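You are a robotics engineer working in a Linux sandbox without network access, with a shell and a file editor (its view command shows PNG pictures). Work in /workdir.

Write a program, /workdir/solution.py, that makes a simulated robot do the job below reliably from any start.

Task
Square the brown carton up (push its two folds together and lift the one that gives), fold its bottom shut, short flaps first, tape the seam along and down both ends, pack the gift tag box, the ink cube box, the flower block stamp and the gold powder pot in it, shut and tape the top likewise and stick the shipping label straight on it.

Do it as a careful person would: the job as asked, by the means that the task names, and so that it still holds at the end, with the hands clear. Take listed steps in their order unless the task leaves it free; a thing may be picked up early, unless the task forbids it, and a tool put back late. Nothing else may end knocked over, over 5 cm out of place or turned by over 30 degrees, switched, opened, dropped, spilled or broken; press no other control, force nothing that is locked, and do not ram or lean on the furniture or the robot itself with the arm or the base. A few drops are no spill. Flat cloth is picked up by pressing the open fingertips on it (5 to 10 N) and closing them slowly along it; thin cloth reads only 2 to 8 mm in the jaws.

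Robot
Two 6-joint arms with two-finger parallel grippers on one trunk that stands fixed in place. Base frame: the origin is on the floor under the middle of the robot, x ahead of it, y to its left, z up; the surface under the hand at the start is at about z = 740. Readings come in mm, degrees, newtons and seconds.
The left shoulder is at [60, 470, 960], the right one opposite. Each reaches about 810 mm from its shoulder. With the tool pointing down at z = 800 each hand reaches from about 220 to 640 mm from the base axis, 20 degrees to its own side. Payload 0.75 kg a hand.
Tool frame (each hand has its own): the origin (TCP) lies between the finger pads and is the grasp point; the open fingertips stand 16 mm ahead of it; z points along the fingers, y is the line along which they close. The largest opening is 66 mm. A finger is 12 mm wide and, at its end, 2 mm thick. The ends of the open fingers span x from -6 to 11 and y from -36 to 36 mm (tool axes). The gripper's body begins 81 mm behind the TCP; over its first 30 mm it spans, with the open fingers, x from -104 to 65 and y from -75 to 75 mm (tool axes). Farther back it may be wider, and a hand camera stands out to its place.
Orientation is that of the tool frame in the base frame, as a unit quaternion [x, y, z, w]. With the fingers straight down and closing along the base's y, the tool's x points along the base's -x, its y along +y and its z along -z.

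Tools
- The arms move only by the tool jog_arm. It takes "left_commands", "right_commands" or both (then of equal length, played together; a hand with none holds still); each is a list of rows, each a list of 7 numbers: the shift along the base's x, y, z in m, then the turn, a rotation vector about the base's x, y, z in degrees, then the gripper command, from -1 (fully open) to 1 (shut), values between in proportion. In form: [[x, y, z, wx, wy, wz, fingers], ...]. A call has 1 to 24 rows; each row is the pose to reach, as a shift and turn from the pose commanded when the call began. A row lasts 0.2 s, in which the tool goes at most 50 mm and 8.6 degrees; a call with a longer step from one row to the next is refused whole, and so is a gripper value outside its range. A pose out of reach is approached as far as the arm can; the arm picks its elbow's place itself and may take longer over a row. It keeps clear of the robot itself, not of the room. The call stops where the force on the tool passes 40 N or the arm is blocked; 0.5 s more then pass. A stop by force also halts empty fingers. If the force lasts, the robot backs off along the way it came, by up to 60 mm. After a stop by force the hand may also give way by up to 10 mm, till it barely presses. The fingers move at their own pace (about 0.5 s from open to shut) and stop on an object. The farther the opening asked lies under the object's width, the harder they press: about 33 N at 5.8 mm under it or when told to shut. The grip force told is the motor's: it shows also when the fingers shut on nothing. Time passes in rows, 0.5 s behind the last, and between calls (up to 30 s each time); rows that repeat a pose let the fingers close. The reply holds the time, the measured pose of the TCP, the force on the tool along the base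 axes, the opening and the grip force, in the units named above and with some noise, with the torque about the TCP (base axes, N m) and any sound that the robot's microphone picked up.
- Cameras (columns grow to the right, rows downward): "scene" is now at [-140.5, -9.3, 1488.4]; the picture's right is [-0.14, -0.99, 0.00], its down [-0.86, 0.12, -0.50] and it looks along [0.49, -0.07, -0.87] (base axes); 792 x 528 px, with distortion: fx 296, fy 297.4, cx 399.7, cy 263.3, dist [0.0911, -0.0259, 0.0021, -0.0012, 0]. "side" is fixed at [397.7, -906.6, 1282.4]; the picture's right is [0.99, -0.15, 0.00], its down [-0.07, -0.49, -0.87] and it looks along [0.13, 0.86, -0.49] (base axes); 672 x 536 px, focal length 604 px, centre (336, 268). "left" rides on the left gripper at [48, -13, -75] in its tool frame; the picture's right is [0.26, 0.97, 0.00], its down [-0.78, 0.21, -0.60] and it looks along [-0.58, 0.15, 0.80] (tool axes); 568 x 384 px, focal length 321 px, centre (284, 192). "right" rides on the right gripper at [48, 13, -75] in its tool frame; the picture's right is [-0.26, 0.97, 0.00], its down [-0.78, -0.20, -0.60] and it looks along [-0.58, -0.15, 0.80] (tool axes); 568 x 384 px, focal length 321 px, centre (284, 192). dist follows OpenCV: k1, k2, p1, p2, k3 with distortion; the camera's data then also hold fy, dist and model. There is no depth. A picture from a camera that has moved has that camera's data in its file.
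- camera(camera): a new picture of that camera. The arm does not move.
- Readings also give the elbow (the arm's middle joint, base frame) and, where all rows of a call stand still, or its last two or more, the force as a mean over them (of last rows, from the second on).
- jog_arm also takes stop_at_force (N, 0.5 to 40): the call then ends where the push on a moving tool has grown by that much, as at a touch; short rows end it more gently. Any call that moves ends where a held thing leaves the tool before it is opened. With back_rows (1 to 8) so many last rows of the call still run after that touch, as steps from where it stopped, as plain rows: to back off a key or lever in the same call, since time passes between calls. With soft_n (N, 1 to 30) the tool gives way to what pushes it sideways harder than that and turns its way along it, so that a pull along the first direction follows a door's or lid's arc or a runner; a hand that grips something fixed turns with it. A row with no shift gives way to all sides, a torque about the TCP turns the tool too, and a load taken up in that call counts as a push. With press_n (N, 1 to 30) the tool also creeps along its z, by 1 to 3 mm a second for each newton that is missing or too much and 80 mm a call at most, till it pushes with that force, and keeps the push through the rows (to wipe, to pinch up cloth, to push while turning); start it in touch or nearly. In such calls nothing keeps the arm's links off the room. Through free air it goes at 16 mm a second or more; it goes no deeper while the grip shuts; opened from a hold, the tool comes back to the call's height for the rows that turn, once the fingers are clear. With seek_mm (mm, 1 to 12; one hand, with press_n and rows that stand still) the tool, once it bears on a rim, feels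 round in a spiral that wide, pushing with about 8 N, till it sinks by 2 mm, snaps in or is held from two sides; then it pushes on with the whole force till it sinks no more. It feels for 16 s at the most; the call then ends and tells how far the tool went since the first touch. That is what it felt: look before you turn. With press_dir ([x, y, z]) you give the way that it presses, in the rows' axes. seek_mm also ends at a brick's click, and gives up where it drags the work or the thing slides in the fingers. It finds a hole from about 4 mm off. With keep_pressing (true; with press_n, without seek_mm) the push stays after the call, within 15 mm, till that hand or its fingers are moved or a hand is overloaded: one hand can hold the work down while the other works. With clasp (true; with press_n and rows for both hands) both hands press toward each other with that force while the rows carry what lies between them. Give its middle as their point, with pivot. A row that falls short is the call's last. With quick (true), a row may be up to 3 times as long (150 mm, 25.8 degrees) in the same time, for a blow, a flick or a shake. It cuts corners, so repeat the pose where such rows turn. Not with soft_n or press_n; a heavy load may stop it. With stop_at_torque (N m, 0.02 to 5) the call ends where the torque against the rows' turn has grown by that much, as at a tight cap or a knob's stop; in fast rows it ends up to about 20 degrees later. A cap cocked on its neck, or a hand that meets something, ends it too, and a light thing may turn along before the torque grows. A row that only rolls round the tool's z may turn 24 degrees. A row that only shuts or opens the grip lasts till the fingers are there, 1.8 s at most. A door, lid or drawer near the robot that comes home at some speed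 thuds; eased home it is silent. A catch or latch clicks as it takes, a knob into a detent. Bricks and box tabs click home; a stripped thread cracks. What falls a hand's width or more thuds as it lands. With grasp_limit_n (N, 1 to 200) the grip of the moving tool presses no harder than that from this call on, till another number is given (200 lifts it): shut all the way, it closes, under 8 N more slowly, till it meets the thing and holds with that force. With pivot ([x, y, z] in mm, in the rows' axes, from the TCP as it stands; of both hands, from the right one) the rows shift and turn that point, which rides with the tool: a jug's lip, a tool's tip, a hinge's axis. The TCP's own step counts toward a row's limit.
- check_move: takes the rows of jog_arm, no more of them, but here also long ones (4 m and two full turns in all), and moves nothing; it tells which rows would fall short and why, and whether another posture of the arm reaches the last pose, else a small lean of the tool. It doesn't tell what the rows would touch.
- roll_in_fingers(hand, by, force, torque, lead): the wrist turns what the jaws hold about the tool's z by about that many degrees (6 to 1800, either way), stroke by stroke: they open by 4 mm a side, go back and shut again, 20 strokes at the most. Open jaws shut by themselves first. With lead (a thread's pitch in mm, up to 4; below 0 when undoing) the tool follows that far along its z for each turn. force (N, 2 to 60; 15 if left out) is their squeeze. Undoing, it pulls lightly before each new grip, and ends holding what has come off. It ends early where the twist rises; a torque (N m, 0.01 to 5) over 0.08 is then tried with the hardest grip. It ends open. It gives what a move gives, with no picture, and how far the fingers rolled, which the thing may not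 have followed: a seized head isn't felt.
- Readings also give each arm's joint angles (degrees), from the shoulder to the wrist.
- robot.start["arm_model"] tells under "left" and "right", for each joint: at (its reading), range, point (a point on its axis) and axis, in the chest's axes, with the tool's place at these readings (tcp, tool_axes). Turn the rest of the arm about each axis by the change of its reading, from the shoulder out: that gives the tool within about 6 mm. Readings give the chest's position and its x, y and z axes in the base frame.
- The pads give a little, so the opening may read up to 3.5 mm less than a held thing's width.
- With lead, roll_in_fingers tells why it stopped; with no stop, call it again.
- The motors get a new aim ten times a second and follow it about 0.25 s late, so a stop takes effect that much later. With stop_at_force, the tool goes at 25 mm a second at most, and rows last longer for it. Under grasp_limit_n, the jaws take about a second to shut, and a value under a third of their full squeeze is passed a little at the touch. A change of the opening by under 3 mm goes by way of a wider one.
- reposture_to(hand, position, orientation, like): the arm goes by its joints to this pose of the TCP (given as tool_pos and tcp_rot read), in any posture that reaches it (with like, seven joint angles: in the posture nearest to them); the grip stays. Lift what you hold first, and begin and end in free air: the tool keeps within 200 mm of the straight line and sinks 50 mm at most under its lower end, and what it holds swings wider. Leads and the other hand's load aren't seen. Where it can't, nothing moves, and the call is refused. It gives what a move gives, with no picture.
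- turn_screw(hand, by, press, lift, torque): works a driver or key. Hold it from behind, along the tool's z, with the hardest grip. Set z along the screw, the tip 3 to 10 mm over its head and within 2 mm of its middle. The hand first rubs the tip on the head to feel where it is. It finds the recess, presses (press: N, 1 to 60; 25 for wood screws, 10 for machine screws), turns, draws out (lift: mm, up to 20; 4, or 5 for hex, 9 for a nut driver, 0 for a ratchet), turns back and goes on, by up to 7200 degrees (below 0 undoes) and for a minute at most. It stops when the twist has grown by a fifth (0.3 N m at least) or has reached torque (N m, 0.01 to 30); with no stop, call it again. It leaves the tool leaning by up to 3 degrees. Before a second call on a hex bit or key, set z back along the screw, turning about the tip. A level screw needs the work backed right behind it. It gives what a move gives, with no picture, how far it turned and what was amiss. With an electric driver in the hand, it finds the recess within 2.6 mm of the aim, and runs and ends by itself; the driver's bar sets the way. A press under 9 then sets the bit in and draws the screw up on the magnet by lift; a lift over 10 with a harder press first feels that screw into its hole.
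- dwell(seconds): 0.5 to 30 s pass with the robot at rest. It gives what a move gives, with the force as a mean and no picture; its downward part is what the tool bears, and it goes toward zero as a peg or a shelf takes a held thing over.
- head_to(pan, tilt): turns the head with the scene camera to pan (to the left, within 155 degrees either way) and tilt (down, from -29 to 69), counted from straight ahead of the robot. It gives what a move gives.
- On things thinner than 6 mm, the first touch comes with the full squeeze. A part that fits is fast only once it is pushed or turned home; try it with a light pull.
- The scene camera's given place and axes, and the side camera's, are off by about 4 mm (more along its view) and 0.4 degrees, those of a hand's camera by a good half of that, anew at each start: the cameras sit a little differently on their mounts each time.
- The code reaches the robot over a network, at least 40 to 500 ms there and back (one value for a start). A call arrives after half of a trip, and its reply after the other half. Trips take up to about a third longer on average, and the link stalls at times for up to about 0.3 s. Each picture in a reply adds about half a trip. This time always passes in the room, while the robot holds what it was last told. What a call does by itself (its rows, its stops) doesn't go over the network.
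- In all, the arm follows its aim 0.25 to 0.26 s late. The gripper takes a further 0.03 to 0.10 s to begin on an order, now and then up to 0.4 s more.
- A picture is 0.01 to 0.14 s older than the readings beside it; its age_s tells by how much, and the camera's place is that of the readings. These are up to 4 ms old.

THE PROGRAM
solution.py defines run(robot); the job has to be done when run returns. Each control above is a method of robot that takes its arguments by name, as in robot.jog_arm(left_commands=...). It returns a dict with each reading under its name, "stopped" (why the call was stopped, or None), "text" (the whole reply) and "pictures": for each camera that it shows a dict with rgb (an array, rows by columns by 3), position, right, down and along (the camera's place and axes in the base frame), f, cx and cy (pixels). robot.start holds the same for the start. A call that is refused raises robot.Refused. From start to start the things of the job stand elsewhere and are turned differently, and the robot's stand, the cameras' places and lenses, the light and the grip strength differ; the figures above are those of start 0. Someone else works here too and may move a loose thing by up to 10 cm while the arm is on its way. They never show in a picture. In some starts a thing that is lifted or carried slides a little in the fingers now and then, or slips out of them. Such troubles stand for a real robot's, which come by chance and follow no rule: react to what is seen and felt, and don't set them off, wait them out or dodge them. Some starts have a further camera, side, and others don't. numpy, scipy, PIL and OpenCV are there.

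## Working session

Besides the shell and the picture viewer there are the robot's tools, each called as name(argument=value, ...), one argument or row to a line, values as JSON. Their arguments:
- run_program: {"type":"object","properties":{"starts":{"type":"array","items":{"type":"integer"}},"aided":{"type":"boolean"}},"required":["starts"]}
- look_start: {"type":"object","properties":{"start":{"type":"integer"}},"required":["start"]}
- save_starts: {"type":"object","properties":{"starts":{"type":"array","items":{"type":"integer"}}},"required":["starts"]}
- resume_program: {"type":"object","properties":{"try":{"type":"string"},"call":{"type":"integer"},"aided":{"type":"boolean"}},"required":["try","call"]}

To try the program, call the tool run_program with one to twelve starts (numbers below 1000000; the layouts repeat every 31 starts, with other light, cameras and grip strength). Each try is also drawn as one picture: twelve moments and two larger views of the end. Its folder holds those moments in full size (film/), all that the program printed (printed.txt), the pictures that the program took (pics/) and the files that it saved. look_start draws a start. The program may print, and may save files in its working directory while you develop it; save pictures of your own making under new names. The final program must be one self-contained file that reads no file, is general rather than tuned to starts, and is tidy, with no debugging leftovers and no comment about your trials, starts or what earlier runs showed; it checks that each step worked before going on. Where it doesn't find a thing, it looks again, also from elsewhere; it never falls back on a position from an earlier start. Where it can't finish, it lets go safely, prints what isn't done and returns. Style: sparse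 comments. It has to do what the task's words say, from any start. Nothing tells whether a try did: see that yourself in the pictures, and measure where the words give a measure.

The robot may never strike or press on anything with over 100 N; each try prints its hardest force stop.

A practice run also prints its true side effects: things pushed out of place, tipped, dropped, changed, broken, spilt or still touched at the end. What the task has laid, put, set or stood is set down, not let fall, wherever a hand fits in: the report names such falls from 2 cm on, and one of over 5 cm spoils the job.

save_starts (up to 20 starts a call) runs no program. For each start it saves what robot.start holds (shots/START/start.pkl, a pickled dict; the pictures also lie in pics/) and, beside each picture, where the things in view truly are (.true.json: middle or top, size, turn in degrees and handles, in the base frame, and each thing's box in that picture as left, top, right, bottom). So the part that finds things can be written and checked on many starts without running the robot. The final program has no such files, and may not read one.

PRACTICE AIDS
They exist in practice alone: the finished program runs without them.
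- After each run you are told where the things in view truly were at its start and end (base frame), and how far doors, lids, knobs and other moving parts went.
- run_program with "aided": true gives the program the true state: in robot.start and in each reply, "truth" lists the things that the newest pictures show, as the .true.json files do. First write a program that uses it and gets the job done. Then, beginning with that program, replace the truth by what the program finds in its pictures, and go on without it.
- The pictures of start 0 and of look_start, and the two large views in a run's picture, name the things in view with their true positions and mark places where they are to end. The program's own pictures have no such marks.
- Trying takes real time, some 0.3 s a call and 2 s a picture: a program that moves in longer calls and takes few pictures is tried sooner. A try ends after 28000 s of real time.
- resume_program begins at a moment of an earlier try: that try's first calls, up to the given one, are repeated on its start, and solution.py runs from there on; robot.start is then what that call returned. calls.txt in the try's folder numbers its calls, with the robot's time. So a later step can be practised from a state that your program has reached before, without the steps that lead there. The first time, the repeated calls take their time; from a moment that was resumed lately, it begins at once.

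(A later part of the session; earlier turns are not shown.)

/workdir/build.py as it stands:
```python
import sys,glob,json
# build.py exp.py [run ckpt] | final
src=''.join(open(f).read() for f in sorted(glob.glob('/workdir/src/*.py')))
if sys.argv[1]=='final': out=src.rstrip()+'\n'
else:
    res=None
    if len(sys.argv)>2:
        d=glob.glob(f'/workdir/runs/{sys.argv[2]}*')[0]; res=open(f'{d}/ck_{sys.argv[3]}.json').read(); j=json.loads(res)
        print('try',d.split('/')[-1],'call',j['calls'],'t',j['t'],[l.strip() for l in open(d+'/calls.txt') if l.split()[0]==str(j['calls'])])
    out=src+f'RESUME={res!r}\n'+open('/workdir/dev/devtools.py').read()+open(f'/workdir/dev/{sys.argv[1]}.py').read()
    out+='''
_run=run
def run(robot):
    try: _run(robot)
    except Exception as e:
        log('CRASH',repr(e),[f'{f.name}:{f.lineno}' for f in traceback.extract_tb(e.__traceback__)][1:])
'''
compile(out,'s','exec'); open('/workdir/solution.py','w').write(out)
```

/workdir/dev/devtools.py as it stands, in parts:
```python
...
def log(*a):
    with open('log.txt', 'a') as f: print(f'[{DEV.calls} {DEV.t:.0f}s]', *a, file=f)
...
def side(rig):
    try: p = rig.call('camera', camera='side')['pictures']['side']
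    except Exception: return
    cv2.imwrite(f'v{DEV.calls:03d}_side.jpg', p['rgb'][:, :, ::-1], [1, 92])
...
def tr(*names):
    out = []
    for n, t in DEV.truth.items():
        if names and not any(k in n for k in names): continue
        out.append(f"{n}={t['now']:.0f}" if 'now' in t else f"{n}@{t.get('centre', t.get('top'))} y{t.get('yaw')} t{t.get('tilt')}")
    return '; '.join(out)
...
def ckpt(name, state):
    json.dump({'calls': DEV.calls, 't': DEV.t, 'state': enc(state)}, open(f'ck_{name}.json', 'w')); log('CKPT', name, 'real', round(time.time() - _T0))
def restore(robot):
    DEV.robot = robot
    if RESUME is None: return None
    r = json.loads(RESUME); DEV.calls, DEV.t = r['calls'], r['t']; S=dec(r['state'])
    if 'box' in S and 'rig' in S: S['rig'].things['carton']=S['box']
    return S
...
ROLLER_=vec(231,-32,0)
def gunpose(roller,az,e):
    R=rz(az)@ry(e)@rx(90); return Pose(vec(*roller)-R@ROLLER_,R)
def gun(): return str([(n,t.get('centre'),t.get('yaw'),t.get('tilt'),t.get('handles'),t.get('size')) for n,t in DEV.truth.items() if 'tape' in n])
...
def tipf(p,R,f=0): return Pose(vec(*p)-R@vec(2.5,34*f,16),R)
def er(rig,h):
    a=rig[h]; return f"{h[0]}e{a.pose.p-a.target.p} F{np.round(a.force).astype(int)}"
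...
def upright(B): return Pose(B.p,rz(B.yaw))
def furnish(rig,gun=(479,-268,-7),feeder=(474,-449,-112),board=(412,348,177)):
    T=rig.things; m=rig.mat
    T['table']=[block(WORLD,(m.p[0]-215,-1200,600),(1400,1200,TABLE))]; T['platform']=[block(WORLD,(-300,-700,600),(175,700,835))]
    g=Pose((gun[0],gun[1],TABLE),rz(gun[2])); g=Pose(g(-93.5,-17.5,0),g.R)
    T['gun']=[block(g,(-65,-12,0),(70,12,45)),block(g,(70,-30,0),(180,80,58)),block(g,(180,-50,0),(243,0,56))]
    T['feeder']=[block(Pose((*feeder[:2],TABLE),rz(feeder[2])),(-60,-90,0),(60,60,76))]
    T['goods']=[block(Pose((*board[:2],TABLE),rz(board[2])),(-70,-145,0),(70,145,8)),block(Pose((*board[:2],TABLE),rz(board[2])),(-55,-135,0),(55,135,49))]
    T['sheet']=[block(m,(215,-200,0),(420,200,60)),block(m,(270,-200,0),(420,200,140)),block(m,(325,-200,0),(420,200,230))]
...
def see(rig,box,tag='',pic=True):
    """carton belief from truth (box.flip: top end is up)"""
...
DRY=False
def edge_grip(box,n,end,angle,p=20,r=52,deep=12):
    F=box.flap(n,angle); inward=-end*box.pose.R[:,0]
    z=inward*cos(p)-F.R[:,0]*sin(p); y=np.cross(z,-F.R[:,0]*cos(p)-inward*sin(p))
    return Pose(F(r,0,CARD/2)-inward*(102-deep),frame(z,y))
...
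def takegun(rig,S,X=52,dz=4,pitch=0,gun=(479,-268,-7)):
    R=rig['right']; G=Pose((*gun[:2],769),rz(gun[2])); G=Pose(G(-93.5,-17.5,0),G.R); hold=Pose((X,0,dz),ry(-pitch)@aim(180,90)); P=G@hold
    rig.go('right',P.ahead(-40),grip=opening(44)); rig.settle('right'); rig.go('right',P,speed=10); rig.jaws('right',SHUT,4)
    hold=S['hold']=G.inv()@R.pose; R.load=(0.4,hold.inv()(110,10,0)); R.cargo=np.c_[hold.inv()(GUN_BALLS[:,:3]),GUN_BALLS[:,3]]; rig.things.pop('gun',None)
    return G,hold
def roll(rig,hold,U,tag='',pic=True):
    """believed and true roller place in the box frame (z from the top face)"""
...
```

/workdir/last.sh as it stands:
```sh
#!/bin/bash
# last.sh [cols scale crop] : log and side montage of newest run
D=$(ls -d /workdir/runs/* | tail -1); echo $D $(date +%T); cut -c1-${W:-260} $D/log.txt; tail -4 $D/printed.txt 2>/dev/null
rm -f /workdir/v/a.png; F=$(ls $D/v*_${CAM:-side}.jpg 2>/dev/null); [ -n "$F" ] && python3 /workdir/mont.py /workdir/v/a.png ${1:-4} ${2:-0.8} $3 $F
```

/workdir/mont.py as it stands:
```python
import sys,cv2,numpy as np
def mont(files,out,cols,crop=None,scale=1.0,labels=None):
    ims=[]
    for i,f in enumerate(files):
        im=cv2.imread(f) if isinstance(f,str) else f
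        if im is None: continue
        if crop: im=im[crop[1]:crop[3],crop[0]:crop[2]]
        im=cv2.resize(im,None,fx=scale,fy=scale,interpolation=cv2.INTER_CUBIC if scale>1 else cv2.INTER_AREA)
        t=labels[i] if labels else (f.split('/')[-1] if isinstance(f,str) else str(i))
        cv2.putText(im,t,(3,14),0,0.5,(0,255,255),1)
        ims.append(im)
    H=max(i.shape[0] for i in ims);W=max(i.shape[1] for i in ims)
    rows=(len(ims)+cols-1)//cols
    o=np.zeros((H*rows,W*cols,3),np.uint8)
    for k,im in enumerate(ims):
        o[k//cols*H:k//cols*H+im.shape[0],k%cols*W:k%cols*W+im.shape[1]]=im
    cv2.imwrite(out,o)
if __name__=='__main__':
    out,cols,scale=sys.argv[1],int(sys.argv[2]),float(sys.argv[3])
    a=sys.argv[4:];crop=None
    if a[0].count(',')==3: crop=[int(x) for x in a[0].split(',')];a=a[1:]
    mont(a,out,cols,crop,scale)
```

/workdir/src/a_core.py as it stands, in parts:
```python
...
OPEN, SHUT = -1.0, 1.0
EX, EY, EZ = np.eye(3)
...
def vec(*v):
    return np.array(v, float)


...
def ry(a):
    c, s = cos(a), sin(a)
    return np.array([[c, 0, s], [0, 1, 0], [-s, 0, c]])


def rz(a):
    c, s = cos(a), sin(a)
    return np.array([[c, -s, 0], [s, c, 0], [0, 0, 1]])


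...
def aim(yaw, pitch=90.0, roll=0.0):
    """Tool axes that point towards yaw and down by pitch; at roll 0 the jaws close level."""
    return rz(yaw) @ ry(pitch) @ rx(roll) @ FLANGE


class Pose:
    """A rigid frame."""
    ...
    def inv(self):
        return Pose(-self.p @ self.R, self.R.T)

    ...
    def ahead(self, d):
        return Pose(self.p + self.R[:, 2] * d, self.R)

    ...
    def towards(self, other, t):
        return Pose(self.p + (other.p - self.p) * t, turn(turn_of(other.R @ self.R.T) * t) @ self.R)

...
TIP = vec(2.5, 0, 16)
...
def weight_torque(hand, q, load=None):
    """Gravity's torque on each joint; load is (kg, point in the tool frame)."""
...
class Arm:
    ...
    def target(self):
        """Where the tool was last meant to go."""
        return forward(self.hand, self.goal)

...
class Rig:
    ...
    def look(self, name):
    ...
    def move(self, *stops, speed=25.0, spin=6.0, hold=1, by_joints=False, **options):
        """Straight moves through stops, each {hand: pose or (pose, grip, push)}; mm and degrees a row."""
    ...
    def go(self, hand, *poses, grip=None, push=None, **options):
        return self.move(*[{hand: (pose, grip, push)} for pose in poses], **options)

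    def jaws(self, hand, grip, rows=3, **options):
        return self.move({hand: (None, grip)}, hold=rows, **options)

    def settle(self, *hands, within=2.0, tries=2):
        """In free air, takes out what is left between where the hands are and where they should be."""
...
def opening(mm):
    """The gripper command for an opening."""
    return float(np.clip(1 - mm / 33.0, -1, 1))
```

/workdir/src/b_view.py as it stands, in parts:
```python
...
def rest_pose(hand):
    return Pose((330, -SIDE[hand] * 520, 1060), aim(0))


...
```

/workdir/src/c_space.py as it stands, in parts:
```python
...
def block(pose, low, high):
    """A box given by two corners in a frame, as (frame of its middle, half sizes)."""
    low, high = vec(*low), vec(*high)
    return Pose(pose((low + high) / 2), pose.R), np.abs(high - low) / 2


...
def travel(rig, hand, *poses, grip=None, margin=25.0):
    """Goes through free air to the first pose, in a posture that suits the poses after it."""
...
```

resume_program(
  try="054_start1",
  call=445,
  aided=true,
)

```text
start 1: the program ran to its end; ended at 790 s after 45 calls; force stops 0; side effects: wc carton back top is still touched; wc carton front top is still touched; picture: runs/055_start1/film.png
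truly, at the start (base frame, mm): brown carton middle [486.0, 75.0, 742.0], turned -84.0 degrees; gift tag box middle [414.0, 386.0, 763.0], turned 177.0 degrees; brown carton inside top [446.0, 71.0, 818.0], turned -84.0 degrees; ink cube box middle [417.0, 456.0, 761.0], turned 177.0 degrees; flower block stamp middle [410.0, 312.0, 761.0], turned 177.0 degrees; gold powder pot middle [407.0, 240.0, 768.0], turned 177.0 degrees; shipping label middle [450.0, -440.0, 815.0], turned -112.0 degrees; brown carton back bottom flap middle [417.0, -82.0, 751.0], turned to 0.0 degrees (shut 90.0, open 0.0); brown carton right bottom flap middle [424.0, -112.0, 744.0], turned to -0.0 degrees (shut 90.0, open 0.0); brown carton front bottom flap middle [402.0, 67.0, 742.0], turned to 0.0 degrees (shut 90.0, open 0.0); brown carton left bottom flap middle [403.0, 97.0, 748.0], turned to 0.0 degrees (shut 90.0, open 0.0); brown carton back wall middle [500.0, -74.0, 751.0], turned to 178.0 degrees (shut 90.0, open 0.0); brown carton right wall middle [503.0, -104.0, 744.0], turned to 2.0 degrees (shut 90.0, open 0.0); brown carton left wall middle [483.0, 105.0, 748.0], turned to 2.0 degrees (shut 90.0, open 0.0); brown carton back top flap middle [584.0, -66.0, 751.0], turned to 0.0 degrees (shut 90.0, open 0.0); order board middle [412.0, 348.0, 744.0], turned 177.0 degrees
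truly, at the end (base frame, mm): brown carton middle [463.0, 12.0, 787.0], turned -105.0 degrees; gift tag box middle [412.0, 74.0, 762.0], turned 76.0 degrees; brown carton inside top [389.0, 32.0, 748.0], turned -105.0 degrees; ink cube box middle [354.0, -17.0, 760.0], turned 77.0 degrees; flower block stamp middle [420.0, -21.0, 761.0], turned 165.0 degrees; gold powder pot middle [353.0, 93.0, 768.0], turned -28.0 degrees; shipping label middle [450.0, -440.0, 815.0], turned -112.0 degrees; brown carton left top flap middle [408.0, 95.0, 830.0], turned to 89.1 degrees (shut 90.0, open 0.0); brown carton right top flap middle [369.0, -37.0, 830.0], turned to 89.1 degrees (shut 90.0, open 0.0); brown carton right wall middle [360.0, -74.0, 787.0], turned to 87.4 degrees (shut 90.0, open 0.0); brown carton left wall middle [416.0, 132.0, 787.0], turned to 87.4 degrees (shut 90.0, open 0.0); brown carton back top flap middle [347.0, 36.0, 848.0], turned to 67.2 degrees (shut 90.0, open 0.0); brown carton front top flap middle [429.0, 21.0, 846.0], turned to 69.7 degrees (shut 90.0, open 0.0); brown carton right bottom flap middle [369.0, -37.0, 745.0], turned to 89.7 degrees (shut 90.0, open 0.0); brown carton left bottom flap middle [408.0, 95.0, 745.0], turned to 89.7 degrees (shut 90.0, open 0.0); brown carton back wall middle [313.0, 46.0, 787.0], turned to 92.6 degrees (shut 90.0, open 0.0)
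truly, parts that move: brown carton back bottom flap turns from 90 (shut) to 0 (open) degrees: 0 at the start, 0 to 90 on the way, 90 at the end; brown carton right bottom flap turns from 90 (shut) to 0 (open) degrees: -0 at the start, -0 to 89.7 on the way, 89.7 at the end; brown carton front bottom flap turns from 90 (shut) to 0 (open) degrees: 0 at the start, 0 to 90 on the way, 90 at the end; brown carton left bottom flap turns from 90 (shut) to 0 (open) degrees: 0 at the start, 0 to 89.7 on the way, 89.7 at the end; brown carton back wall turns from 90 (shut) to 0 (open) degrees: 178 at the start, 92.6 to 178 on the way, 92.6 at the end; brown carton right wall turns from 90 (shut) to 0 (open) degrees: 2 at the start, 2 to 87.4 on the way, 87.4 at the end; brown carton left wall turns from 90 (shut) to 0 (open) degrees: 2 at the start, 2 to 87.4 on the way, 87.4 at the end; brown carton back top flap turns from 90 (shut) to 0 (open) degrees: 0 at the start, -58 to 67.2 on the way, 67.2 at the end
```

```bash
cd /workdir && W=400 ./last.sh 4 0.9 130,120,500,400
```

```text
/workdir/runs/055_start1 20:26:53
[452 722s]  th87 B[90 90 ? ?] T[-30 -31 -50 -53 box [395.5  29.  787.2] y-105 [0.0, -0.0, 1.0] | le[ 2.4  0.5 -0.8] F[ 0  2 -5] re[-0.1 -0.4 -1.1] F[ 1 -2 -6]
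[455 726s]  th87 B[90 90 ? ?] T[21 22 -50 -53 box [395.9  29.  787.2] y-105 [0.0, -0.0, 1.0] | le[ 3.9  0.7 -0.2] F[-4  5  2] re[ 1.7  0.2 -0.3] F[-5 -7  2]
[458 729s]  th87 B[90 90 ? ?] T[94 89 -50 -53 box [396.   29.  787.2] y-105 [0.0, -0.0, 1.0] | le[ 3.  -2.   5.8] F[-4  2  7] re[ 2.5  2.8 10.4] F[-1 -1 10]
[461 732s]  th87 B[? 90 ? 90] T[44 91 -50 -53 box [395.5  28.7 787.1] y-105 [0.01, 0.0, 1.0] | le[ 0.1  0.5 -0.9] F[ 7 -3 -4] re[2.3 2.7 8.3] F[ 0 -1  8]
[470 749s]  th87 B[90 ? 90 90] T[95 91 -50 -53 box [396.4  29.1 787.2] y-105 [-0.0, -0.0, 1.0] | le[2.9 5.6 2. ] F[0 3 5] re[-2.9 -1.9 -2.6] F[ 4  2 -5]
[470 749s] CKPT c real 347
[475 758s]  th87 B[90 ? 90 90] T[95 91 -52 -53 box [396.1  29.1 787.2] y-105 [-0.0, -0.0, 1.0] | le[2.7 5.6 1.1] F[1 2 5] re[ 3.  -0.5  0.3] F[-4 -4  4]
[478 763s]  th87 B[90 ? 90 90] T[96 91 41 -53 box [393.6  27.2 787.3] y-105 [-0.0, -0.0, 1.0] | le[0.3 3.8 1. ] F[-1  2  5] re[ 0.  -1.5 -0.5] F[3 1 5]
[484 779s]  th87 B[? 90 90 90] T[89 87 69 -53 box [392.   26.6 787.2] y-104 [0.0, 0.0, 1.0] | le[ 2.6 -1.8 -2.1] F[-3  2  4] re[-0.  -1.6 -0.4] F[2 0 6]
[490 790s]  th87 B[90 90 ? ?] T[89 89 70 67 box [388.   29.  787.2] y-105 [0.0, -0.0, 1.0] | le[ 2.4 -2.2  1.2] F[-5 -2  4] re[-3.7  0.7 -1.1] F[2 3 6]
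[490 790s] CKPT e real 453
```

View /workdir/v/a.png

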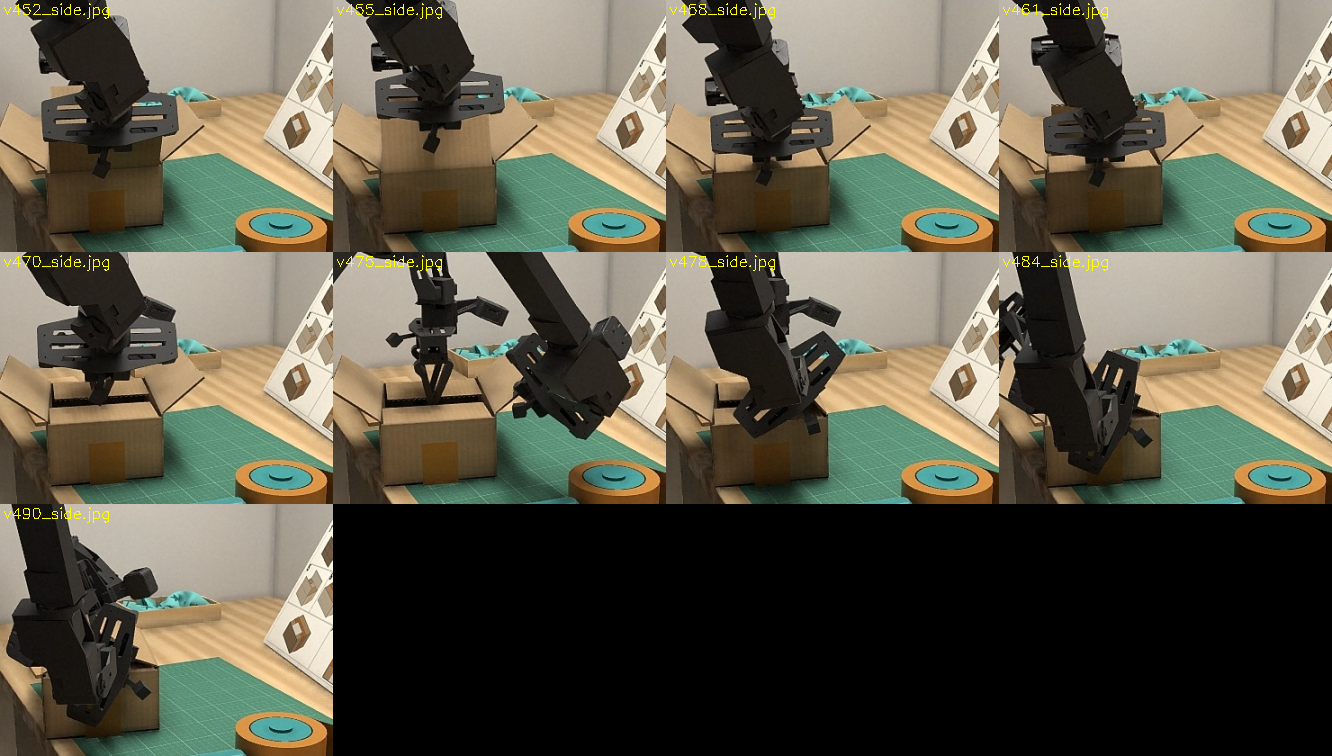

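```bash
cd /workdir && cat > dev/f29.py <<'EOF'
def run(robot):
    S=restore(robot); rig=S['rig']; L=rig['left']; R=rig['right']; GUN=(482,-267,-8); furnish(rig,GUN); rig.things['goods']=rig.things['goods'][:1]
    box=S['box']; B=lambda a: edge_grip(box,(0,1),1,a); C=lambda a: edge_grip(box,(0,-1),-1,a)
    rig.move(*[{'left':C(a),'right':B(a)} for a in (58,46)],speed=8)
    rig.jaws('right',opening(16)); rig.go('right',B(46).ahead(-70),speed=10); box.flaps[(0,1),1]=box.flaps[(0,-1),1]=42
    G=Pose((*GUN[:2],769),rz(GUN[2])); G=Pose(G(-93.5,-17.5,0),G.R); P=G@Pose((57,0,-1),ry(-45)@aim(180,90))
    travel(rig,'right',P.ahead(-60),P,grip=opening(44))
    G,hold=takegun(rig,S,57,-1,45,GUN); R.contact=hold.inv()(ROLLER_)
    rig.go('right',P+EZ*110,speed=15)
    U1=Pose((425,-115,787.2),rz(-35)); T=lambda s,z,e: gunpose(U1(s,0,49.5+z),U1.yaw,e)@hold
    travel(rig,'right',T(175,60,82),T(121,-50,82),T(121,0,80),T(108,12,72),T(40,12,60),T(-108,12,40)); see(rig,box)
    U0=upright(box.pose); g=U0.inv()@L.target
    rig.go('left',*[U0.towards(U1,t)@g+EZ*5 for t in np.linspace(0,1,6)],U1@g,speed=12); box.pose=U1; see(rig,box)
    rig.jaws('left',opening(16)); rig.go('left',L.target.ahead(-70),speed=10); see(rig,box)
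    U=upright(box.pose); H=lambda z,s=-45,p=45: U@tipf((s,0,z),aim(0,p,0))
    travel(rig,'left',H(125),H(50),grip=OPEN); rig.settle('left',within=1)
    rig.go('left',H(80),push=-EZ*5,speed=10); rig.go('left',H(53),push=-EZ*20,speed=8); see(rig,box)
    U=upright(box.pose); T=lambda s,z,e: gunpose(U(s,0,49.5+z),U.yaw,e)@hold; u=U.R[:,0]
    rig.go('right',T(145,-60,82)); rig.settle('right'); log('torque',weight_torque('right',R.q,R.load))
    step=lambda s,z,e,fs,fz: {'right':(T(s,z,e),None,u*fs+EZ*fz)}
    rig.move(step(125,-60,82,0,0),step(122,-60,82,-16,0),speed=5); roll(rig,hold,U,'press')
    rig.move(step(122,-10,82,-16,0),step(119,4,82,-13,0),step(112,12,82,-9,-4),step(95,13,80,-4,-8),speed=4); roll(rig,hold,U,'over')
    rig.move(step(-5,13,75,-4,-8),speed=7); roll(rig,hold,U,'mid')
    rig.go('left',L.target+EZ*40,speed=10)
    H=lambda z: U@tipf((0,58,z),aim(-58,33,0))
    travel(rig,'left',H(85).ahead(-20),H(50),grip=SHUT,margin=15); rig.go('left',H(70)); rig.go('left',H(51),push=-EZ*18,speed=6)
    rig.move(step(-90,13,55,-4,-8),speed=7)
    rig.move(step(-106,13,45,-2,-7),step(-116,8,38,0,-6),step(-121,-4,33,6,-3),step(-122,-20,30,10,-2),step(-122,-50,30,10,-2),speed=4); roll(rig,hold,U,'down')
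    rig.move(step(-122,-50,52,10,-2),spin=3); rig.move(step(-150,-50,52,0,0),speed=5); roll(rig,hold,U,'off')
    rig.go('right',T(-155,60,60)); rig.go('left',L.target+EZ*50); box.flaps[(0,1),1]=box.flaps[(0,-1),1]=90
    travel(rig,'right',gunpose((480,-340,900),-20,60)@hold); see(rig,box)
    U=upright(box.pose); H=lambda y,z: U@tipf((5,y,z),aim(-28,45,0))
    travel(rig,'left',H(-104,66),H(-104,34),H(5,34),grip=SHUT,margin=12); rig.go("left",H(-104,34),H(5,34),speed=10); rig.go('left',H(-15,34),H(-15,90)); see(rig,box)
    if DRY: box.pose=U+U.R[:,1]*80
    P=G@hold
    travel(rig,'right',P+EZ*80,P); rig.go('right',P+EZ*15); rig.settle('right'); rig.go('right',P-EZ*2,speed=4); R.load=None; rig.go('right',P)
    rig.jaws('right',opening(44)); R.cargo=None; R.contact=TIP; rig.go('right',P.ahead(-70)); furnish(rig,GUN); travel(rig,'left',rest_pose('left')); see(rig,box); log(gun())
    ckpt('taped',S)
    Lb=Pose((450,-440,815),rz(-22)); rig.things['feeder']=[block(Lb,(-33,-60,-75),(85,60,0))]
    K=Lb@tipf((-41,0,0),aim(0,20,90))
    travel(rig,'right',K.ahead(-45),K,grip=opening(20),margin=10); rig.settle('right',within=1); rig.look('right'); side(rig)
    rig.go('right',K,speed=8); rig.jaws('right',SHUT); rig.look('right'); side(rig); log(tr('label'),R.width)
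    for p in ((-8,0,12),(-25,0,35),(-50,0,70),(-60,0,110)):
        rig.go('right',K+Lb.R@vec(*p),speed=8); side(rig); log(tr('label'),R.width,er(rig,'right'))
    rig.look('right'); rig.look('scene')
    ckpt('label',S)
EOF
python3 build.py f29 055 e; python3 dev/dry.py
```

```text
try 055_start1 call 490 t 789.6 ['490 790.3 s camera']
  run:1066 r:room 21 q4 4 step 7
  takegun:1048 r:gun 9
  takegun:1048 r:gun -3
  takegun:1048 r:gun -13
  run:1072 l:carton -17
  run:1075 l:room 32 q4 4 step 7
torque [ 0.  10.6  6.3 -0.5  0.8  0. ]
  run:1080 r:carton -4
  run:1081 r:carton -4
  run:1082 r:carton 2
  run:1083 l:other arm 10
  run:1085 l:room 24 q4 4 step 7
  run:1086 r:carton 0
  run:1087 r:carton 2
  run:1088 r:carton -5
  run:1088 r:carton -1
  run:1090 r:room 41 q4 4 step 7
  run:1092 l:room 8 q4 4 step 7
  run:1092 l:carton 11
  run:1092 l:carton 11
  run:1095 r:room 43 q4 4 step 8
  run:1095 r:table -3
  run:1095 r:table -1
  run:1096 r:table -1
[]
CKPT taped
  run:1101 r:feeder 11
  run:1101 r:feeder 8
 0.0
 0.0 re[-0.  0. -0.] F[2 3 6]
 0.0 re[-0.  0. -0.] F[2 3 6]
 0.0 re[-0.  0. -0.] F[2 3 6]
 0.0 re[-0.  0. -0.] F[2 3 6]
CKPT label
dry ok 0.9 s
```

resume_program(
  try="055_start1",
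  call=490,
  aided=true,
)

```text
start 1: the program ran to its end; ended at 969 s after 89 calls; force stops 0; side effects: wc label is still touched; picture: runs/056_start1/film.png
truly, at the start (base frame, mm): brown carton middle [486.0, 75.0, 742.0], turned -84.0 degrees; gift tag box middle [414.0, 386.0, 763.0], turned 177.0 degrees; brown carton inside top [446.0, 71.0, 818.0], turned -84.0 degrees; ink cube box middle [417.0, 456.0, 761.0], turned 177.0 degrees; flower block stamp middle [410.0, 312.0, 761.0], turned 177.0 degrees; gold powder pot middle [407.0, 240.0, 768.0], turned 177.0 degrees; shipping label middle [450.0, -440.0, 815.0], turned -112.0 degrees; brown carton back bottom flap middle [417.0, -82.0, 751.0], turned to 0.0 degrees (shut 90.0, open 0.0); brown carton right bottom flap middle [424.0, -112.0, 744.0], turned to -0.0 degrees (shut 90.0, open 0.0); brown carton front bottom flap middle [402.0, 67.0, 742.0], turned to 0.0 degrees (shut 90.0, open 0.0); brown carton left bottom flap middle [403.0, 97.0, 748.0], turned to 0.0 degrees (shut 90.0, open 0.0); brown carton back wall middle [500.0, -74.0, 751.0], turned to 178.0 degrees (shut 90.0, open 0.0); brown carton right wall middle [503.0, -104.0, 744.0], turned to 2.0 degrees (shut 90.0, open 0.0); brown carton left wall middle [483.0, 105.0, 748.0], turned to 2.0 degrees (shut 90.0, open 0.0); brown carton back top flap middle [584.0, -66.0, 751.0], turned to 0.0 degrees (shut 90.0, open 0.0); order board middle [412.0, 348.0, 744.0], turned 177.0 degrees
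truly, at the end (base frame, mm): brown carton middle [509.0, -15.0, 787.0], turned -53.0 degrees; gift tag box middle [426.0, -17.0, 762.0], turned 126.0 degrees; brown carton inside top [448.0, -61.0, 748.0], turned -53.0 degrees; ink cube box middle [465.0, -116.0, 760.0], turned 128.0 degrees; flower block stamp middle [508.0, -68.0, 761.0], turned -143.0 degrees; gold powder pot middle [375.0, -49.0, 768.0], turned 22.0 degrees; shipping label middle [386.0, -411.0, 902.0], turned -112.0 degrees; label feeder middle [474.0, -449.0, 777.0], turned -112.0 degrees; teal tape gun middle [492.0, -268.0, 769.0], turned -8.0 degrees; brown carton back top flap middle [391.0, -106.0, 871.0], turned to 6.0 degrees (shut 90.0, open 0.0); brown carton back wall middle [388.0, -109.0, 787.0], turned to 90.9 degrees (shut 90.0, open 0.0); brown carton right top flap middle [490.0, -117.0, 832.0], turned to 85.1 degrees (shut 90.0, open 0.0); brown carton right wall middle [513.0, -147.0, 787.0], turned to 89.1 degrees (shut 90.0, open 0.0); brown carton right bottom flap middle [490.0, -117.0, 745.0], turned to 89.7 degrees (shut 90.0, open 0.0); order board middle [412.0, 348.0, 744.0], turned 177.0 degrees; brown carton back bottom flap middle [418.0, -86.0, 742.0], turned to 90.0 degrees (shut 90.0, open 0.0)
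truly, parts that move: brown carton back bottom flap turns from 90 (shut) to 0 (open) degrees: 0 at the start, 0 to 90 on the way, 90 at the end; brown carton right bottom flap turns from 90 (shut) to 0 (open) degrees: -0 at the start, -0 to 89.7 on the way, 89.7 at the end; brown carton front bottom flap turns from 90 (shut) to 0 (open) degrees: 0 at the start, 0 to 90 on the way, 90 at the end; brown carton left bottom flap turns from 90 (shut) to 0 (open) degrees: 0 at the start, 0 to 89.7 on the way, 89.7 at the end; brown carton back wall turns from 90 (shut) to 0 (open) degrees: 178 at the start, 90.9 to 178 on the way, 90.9 at the end; brown carton right wall turns from 90 (shut) to 0 (open) degrees: 2 at the start, 2 to 89.1 on the way, 89.1 at the end; brown carton left wall turns from 90 (shut) to 0 (open) degrees: 2 at the start, 2 to 89.1 on the way, 89.1 at the end; brown carton back top flap turns from 90 (shut) to 0 (open) degrees: 0 at the start, -53.5 to 67.1 on the way, 6 at the end
```

```bash
cd /workdir && W=330 ./last.sh 5 0.5
```

```text
/workdir/runs/056_start1 20:39:48
[503 820s]  th88 B[90 ? 90 90] T[88 88 29 43 box [384.2  30.1 788.5] y-104 [0.01, -0.01, 1.0] | le[-1.1 -0.8  4. ] F[ 2 -2 -3] re[-0.3 -2.2 -3.8] F[-10  -4  -6]
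[506 827s]  th88 B[90 ? ? 90] T[88 89 29 45 box [ 424.3 -108.2  787.6] y-34 [-0.0, -0.0, 1.0] | le[ 1.  -2.1  3.4] F[-2  8  7] re[ 0.6 -1.7 -3.1] F[-8 -3 -5]
[510 832s]  th88 B[90 ? 90 90] T[88 ? 29 20 box [422.  -94.6 787.7] y-41 [-0.0, -0.0, 1.0] | le[1.9 0.2 2.1] F[ 3 -7 -6] re[ 1.3 -1.2 -3. ] F[-6 -3 -4]
[517 844s]  th87 B[90 ? ? 90] T[89 88 77 -39 box [438.6 -71.5 787.3] y-43 [-0.0, -0.0, 1.0] | le[-10.   -4.3  -1.7] F[-2 -6 20] re[ 2.1 -0.8 -3.9] F[-3 -1 -4]
[520 849s] torque [ 0.  10.9  6.4 -0.2  1.2  0. ]
[521 851s]   text: heard: rip
[522 851s] press roller [105.3   1.4 -61.5] true [121.3   1.  -65.1] box [ -1.8 153.1   0.7] B[90 ? ? 90 w 22.8 F [10. 10. -6.] [-3. -3. 22.]
[523 857s]   text: heard: rip
[525 859s] over roller [94.4 -1.5 11.7] true [107.9  -3.7   9.4] box [ -2.4 153.9  -0.3] B[90 ? ? 90 w 22.8 F [ 5. 11.  0.] [-2. -4. 20.]
[526 864s]   text: heard: snap
[527 864s] mid roller [-13.   -3.3   2.6] true [-18.2 -38.5   1.8] box [ -2.4 153.9  -0.3] B[90 ? ? 90 w 21.7 F [  4. -10.  -6.] [-2. -4. 20.]
[536 892s] down roller [-86.3  -1.8 -35.3] true [-72.9 -39.5 -13.4] box [ -5.1 156.8  -0.3] B[90 90 90 ? w 23.4 F [ 3. -1.  5.] [ 1. -0. 21.]
[539 897s] off roller [-121.8    9.4  -28.3] true [-88.4 -32.4  -3. ] box [ -5.1 156.8  -0.3] B[90 90 90 ? w 25.9 F [14. -5.  3.] [ 1. -0. 20.]
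[545 910s]  th87 B[90 ? 90 ?] T[89 84 48 -6 box [437.5 -65.  787.1] y-44 [0.0, -0.01, 1.0] | le[2.4 0.2 7.6] F[ 3 -2 -4] re[ 0.4 -1.2 -5.7] F[ 9  3 -5]
[550 922s]  th89 B[? ? ? 90] T[87 85 41 6 box [448.3 -62.2 787.1] y-53 [0.0, 0.0, 1.0] | le[ 1.9 -2.9  2.9] F[ 0  0 -5] re[-1.5 -1.8 -6.1] F[ 5  2 -5]
[560 946s]  th89 B[? 90 90 90] T[? 85 ? 6 box [448.4 -62.7 787.5] y-52 [-0.0, -0.0, 1.0] | le[ 0.4 -1.   0.5] F[6 0 2] re[-0.3 -1.5  0.1] F[ 3  3 -6]
[560 946s] [('teal tape gun', [492.0, -268.0, 769.0], -8.0, 0, [[397.0, -272.0, 769.0]], [307.0, 125.0, 58.0])]
[560 946s] CKPT taped real 562
[569 958s] shipping label@[450.0, -440.0, 818.0] y-112.0 t0; label feeder@[474.0, -449.0, 777.0] y-112.0 t0 1.4
[571 960s] shipping label@[441.0, -438.0, 823.0] y-112.0 t4; label feeder@[474.0, -449.0, 777.0] y-112.0 t0 0.0 re[ 0.7 -0.6 -0.3] F[  4   2 -10]
[573 962s] shipping label@[422.0, -430.0, 835.0] y-112.0 t22; label feeder@[474.0, -449.0, 777.0] y-112.0 t0 0.0 re[-0.8 -0.2  0.6] F[ 3  2 -9]
[575 965s] shipping label@[394.0, -419.0, 861.0] y-112.0 t35; label feeder@[474.0, -449.0, 777.0] y-112.0 t0 0.0 re[-0.4 -1.5 -0.2] F[ 4  3 -8]
[577 968s] shipping label@[386.0, -411.0, 902.0] y-112.0 t35; label feeder@[474.0, -449.0, 777.0] y-112.0 t0 0.0 re[0.8 2.6 0.7] F[ 2  0 -7]
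[579 968s] CKPT label real 604
```

View /workdir/v/a.png

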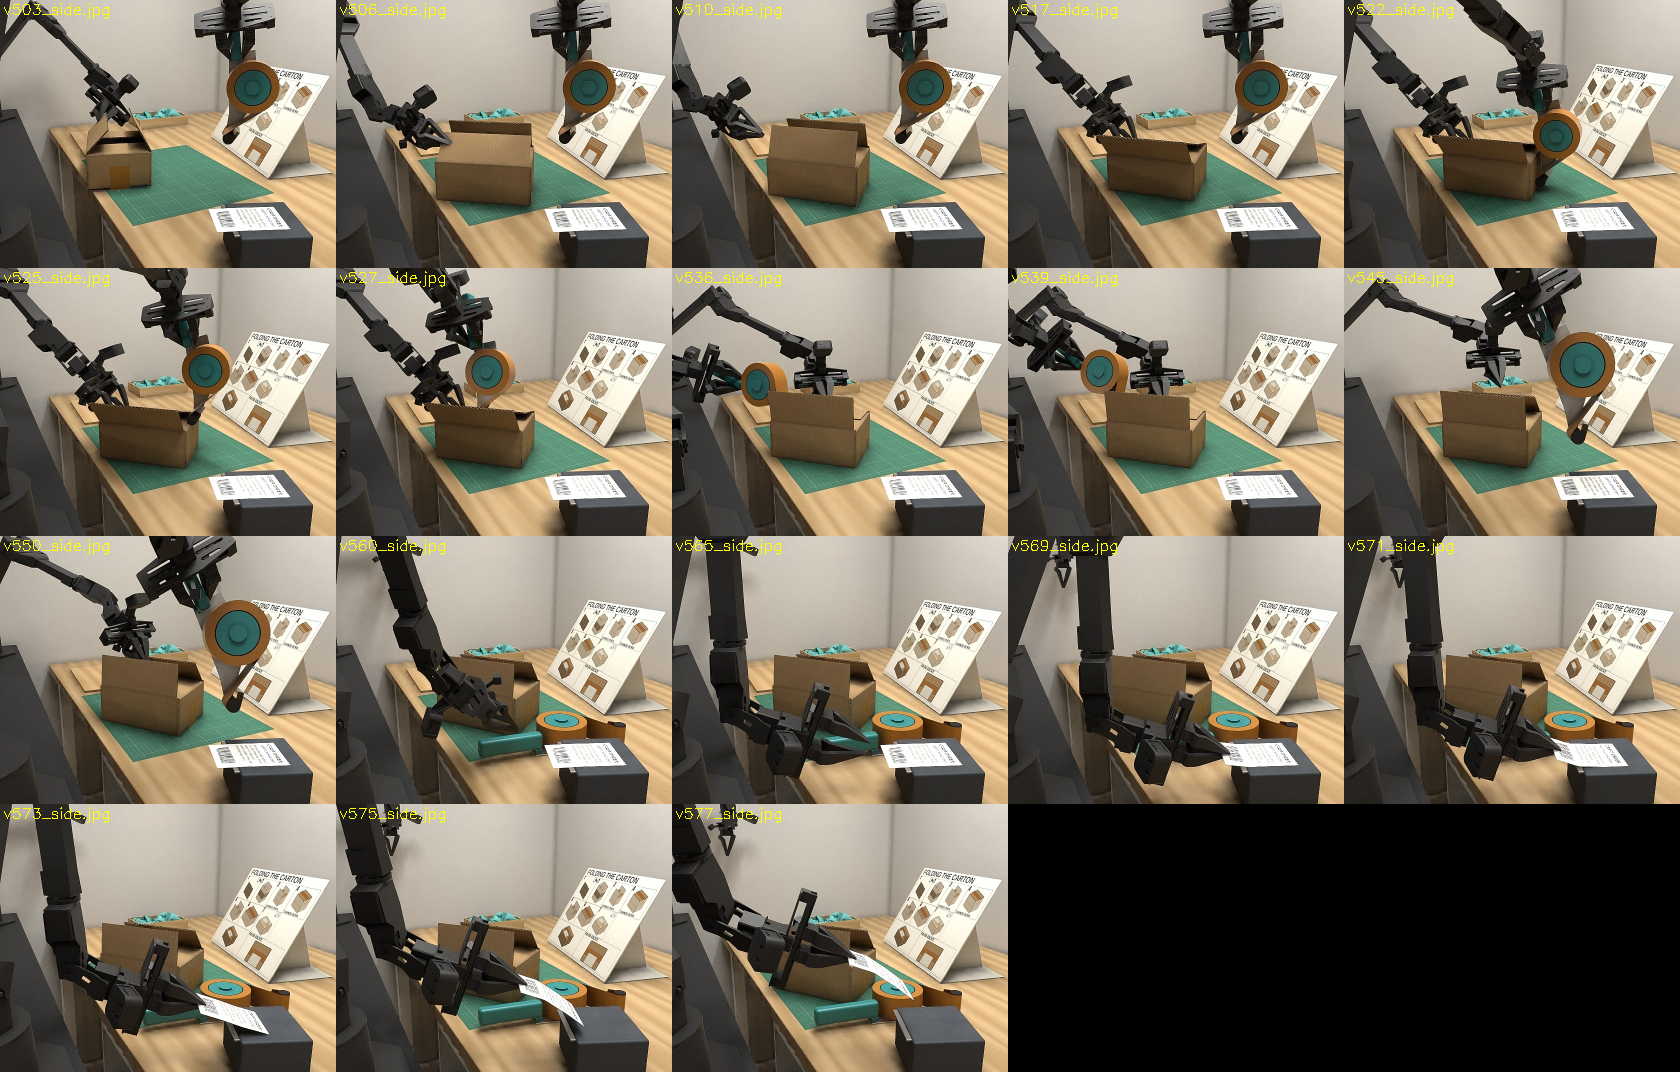

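```bash
cd /workdir && cut -c1-200 runs/042*/log.txt; cut -c1-200 runs/047*/log.txt; python3 mont.py v/a.png 2 1 runs/056*/v565_right.jpg runs/056*/v568_right.jpg runs/056*/v578_right.jpg runs/056*/v564_right.jpg 2>&1 | tail -1; ls runs/056*/*right.jpg
```

```text
[177 248s]  th87 B[83 88 -1 40] T[? -0 2 ? box [438.7  52.  861.5] y-94 [-0.0, 0.0, 1.0] | le[1.2 0.2 1.5] F[ 0  0 -4] re[ 0.5 -3.6  1.2] F[8 4 0]
[181 260s]  th87 B[83 88 -1 40] T[? -0 ? 0 box [438.4  51.6 861.9] y-94 [-0.01, 0.0, 1.0] | le[ 0.4  0.7 -1.5] F[-6  3  2] re[-0.9 -3.1  2.1] F[3 2 0]
[184 263s]  th87 B[88 89 -1 74] T[? -0 ? 0 box [437.4  53.  865.4] y-91 [-0.01, -0.04, 1.0] | le[ 1.1  0.4 -1.2] F[-4  2  1] re[ 3.4 -2.8  8.9] F[ 2 -5 17]
[189 269s]  th87 B[88 89 -1 74] T[? -0 ? 0 box [436.4  53.5 865.5] y-91 [-0.01, -0.04, 1.0] | le[ 0.9  1.1 -0.3] F[-2  3  0] re[ 2.3 -2.5  8.3] F[ 0 -5 17]
[192 274s]  th87 B[89 89 73 73] T[0 -0 ? ? box [436.8  54.1 865. ] y-91 [-0.0, -0.04, 1.0] | le[0.3 2.3 6.6] F[-8  6 13] re[ 2.9 -2.4  8.2] F[ 3  2 18]
[192 274s] CKPT e real 56
[195 278s]  th87 B[89 89 47 48] T[0 -0 ? ? box [433.   52.8 866.2] y-90 [-0.0, -0.04, 1.0] | le[-2.5  0.7 -0.6] F[ 9 -4 -1] re[ 1.  -0.8 -0.9] F[0 0 0]
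[199 283s]  th87 B[88 88 38 42] T[0 -0 ? ? box [431.5  47.7 861.2] y-92 [-0.0, 0.0, 1.0] | le[-0.1  0.2  0.4] F[ 0  0 -5] re[-1.1 -0.6 -2.8] F[ 6  5 -4]
[199 283s] CKPT f real 72
[205 304s]  th87 B[88 88 42 42] T[0 ? 1 ? box [429.8  51.2 867. ] y-91 [0.05, -0.02, 1.0] | le[-2.1  1.1  2.5] F[ 3 -1  0] re[-0.7 -4.7 -6.5] F[-11  -2  -9]
[209 311s]  th87 B[89 88 44 42] T[0 ? 1 ? box [ 431.  -114.   862.6] y-35 [0.01, 0.02, 1.0] | le[-1.4  0.2  1.5] F[ 1 -2  4] re[-0.1 -4.9 -6.3] F[-7 -2 -5]
[213 316s]  th87 B[88 88 38 42] T[0 ? 1 ? box [ 427.4 -112.7  861. ] y-37 [0.01, 0.0, 1.0] | le[-0.5 -1.   0.4] F[ 3 -8 -3] re[ 0.3 -4.9 -6.6] F[-6 -2 -4]
[221 330s]  th87 B[90 90 90 90] T[0 ? 3 ? box [ 426.2 -114.7  861. ] y-37 [0.01, 0.0, 1.0] | le[-4.4 -0.1  0.1] F[-2 -2 24] re[ 1.1 -4.9 -8.1] F[-3 -2 -4]
[225 335s] far handle [ 1.5 -0.2  3.5] droop -0.4 swing -0.7 w 21.7 th88 B[90 90 90 90 le[-4.5 -0.2  0. ] F[ 0 -1 24] re[ 1.  -0.3  2.1] F[ 4  1 -6]
[225 335s] CKPT gun real 133
[227 337s] touch handle [ 1.3 -0.1  3.1] droop -0.2 swing -0.3 w 21.7 th88 B[90 90 90 90 le[-4.5 -0.2  0.1] F[-2  0 23] re[ 0.9  1.5 -4.1] F[10  4 -5]
[229 339s] press handle [ 1.8 -2.   2.8] droop -0.7 swing 0.5 w 21.7 th88 B[90 90 90 90 le[-4.5 -0.2 -0. ] F[-2  0 23] re[-2.1  4.  -3.4] F[13  4 -2]
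[231 342s] up handle [ 1.7 -1.6  3.2] droop -0.6 swing 0.7 w 21.7 th88 B[90 90 90 90 le[-4.6 -0.2  0.1] F[-1  1 23] re[-2.2  6.6 -1.5] F[  4  -1 -10]
[233 346s]   text: heard: rip
[234 346s] over handle [ 1.4 -2.4  3.3] droop -0.5 swing 1.1 w 21.7 th88 B[90 90 90 90 le[-4.6 -0.2 -0. ] F[-2  1 24] re[ 3.  -2.4 -9.4] F[13  4  0]
[235 351s]   text: heard: rip, rip, rip
[236 351s] top handle [ 0.8 -5.7  2. ] droop 0.3 swing 3.8 w 22.0 th88 B[90 90 90 90 le[-4.4 -0.1 -0.1] F[-1  1 22] re[-3.3  4.6 -0.6] F[8 6 2]
[237 351s] CKPT half real 174
[ WARN:0@0.008] global loadsave.cpp:275 findDecoder imread_('runs/056*/v565_right.jpg'): can't open/read file: check file path/integrity
runs/056_start1/v564_right.jpg
runs/056_start1/v568_right.jpg
runs/056_start1/v578_right.jpg
```

```bash
cd /workdir && python3 mont.py v/a.png 2 1 runs/056*/v564_right.jpg runs/056*/v568_right.jpg runs/056*/v578_right.jpg runs/056*/v579_scene.jpg; ls runs/056*/pics | tail -3; grep -h -o '"name": "[^"]*"' shots/*/pics/*.true.json | sort | uniq -c | sort -rn | head -40
```

```text
658_right.png
659_scene.json
659_scene.png
    124 "name": "shipping label"
    124 "name": "ink cube box"
    124 "name": "gold powder pot"
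    124 "name": "gift tag box"
    124 "name": "flower block stamp"
    124 "name": "brown carton inside"
    124 "name": "brown carton back wall"
    124 "name": "brown carton back bottom flap"
    116 "name": "brown carton right bottom flap"
    116 "name": "brown carton front bottom flap"
    112 "name": "brown carton left bottom flap"
    112 "name": "brown carton back top flap"
    100 "name": "brown carton left wall"
     92 "name": "order board"
     92 "name": "brown carton right wall"
     88 "name": "brown carton"
     48 "name": "teal tape gun"
     44 "name": "brown carton right top flap"
     36 "name": "brown carton left top flap"
     36 "name": "brown carton front top flap"
```

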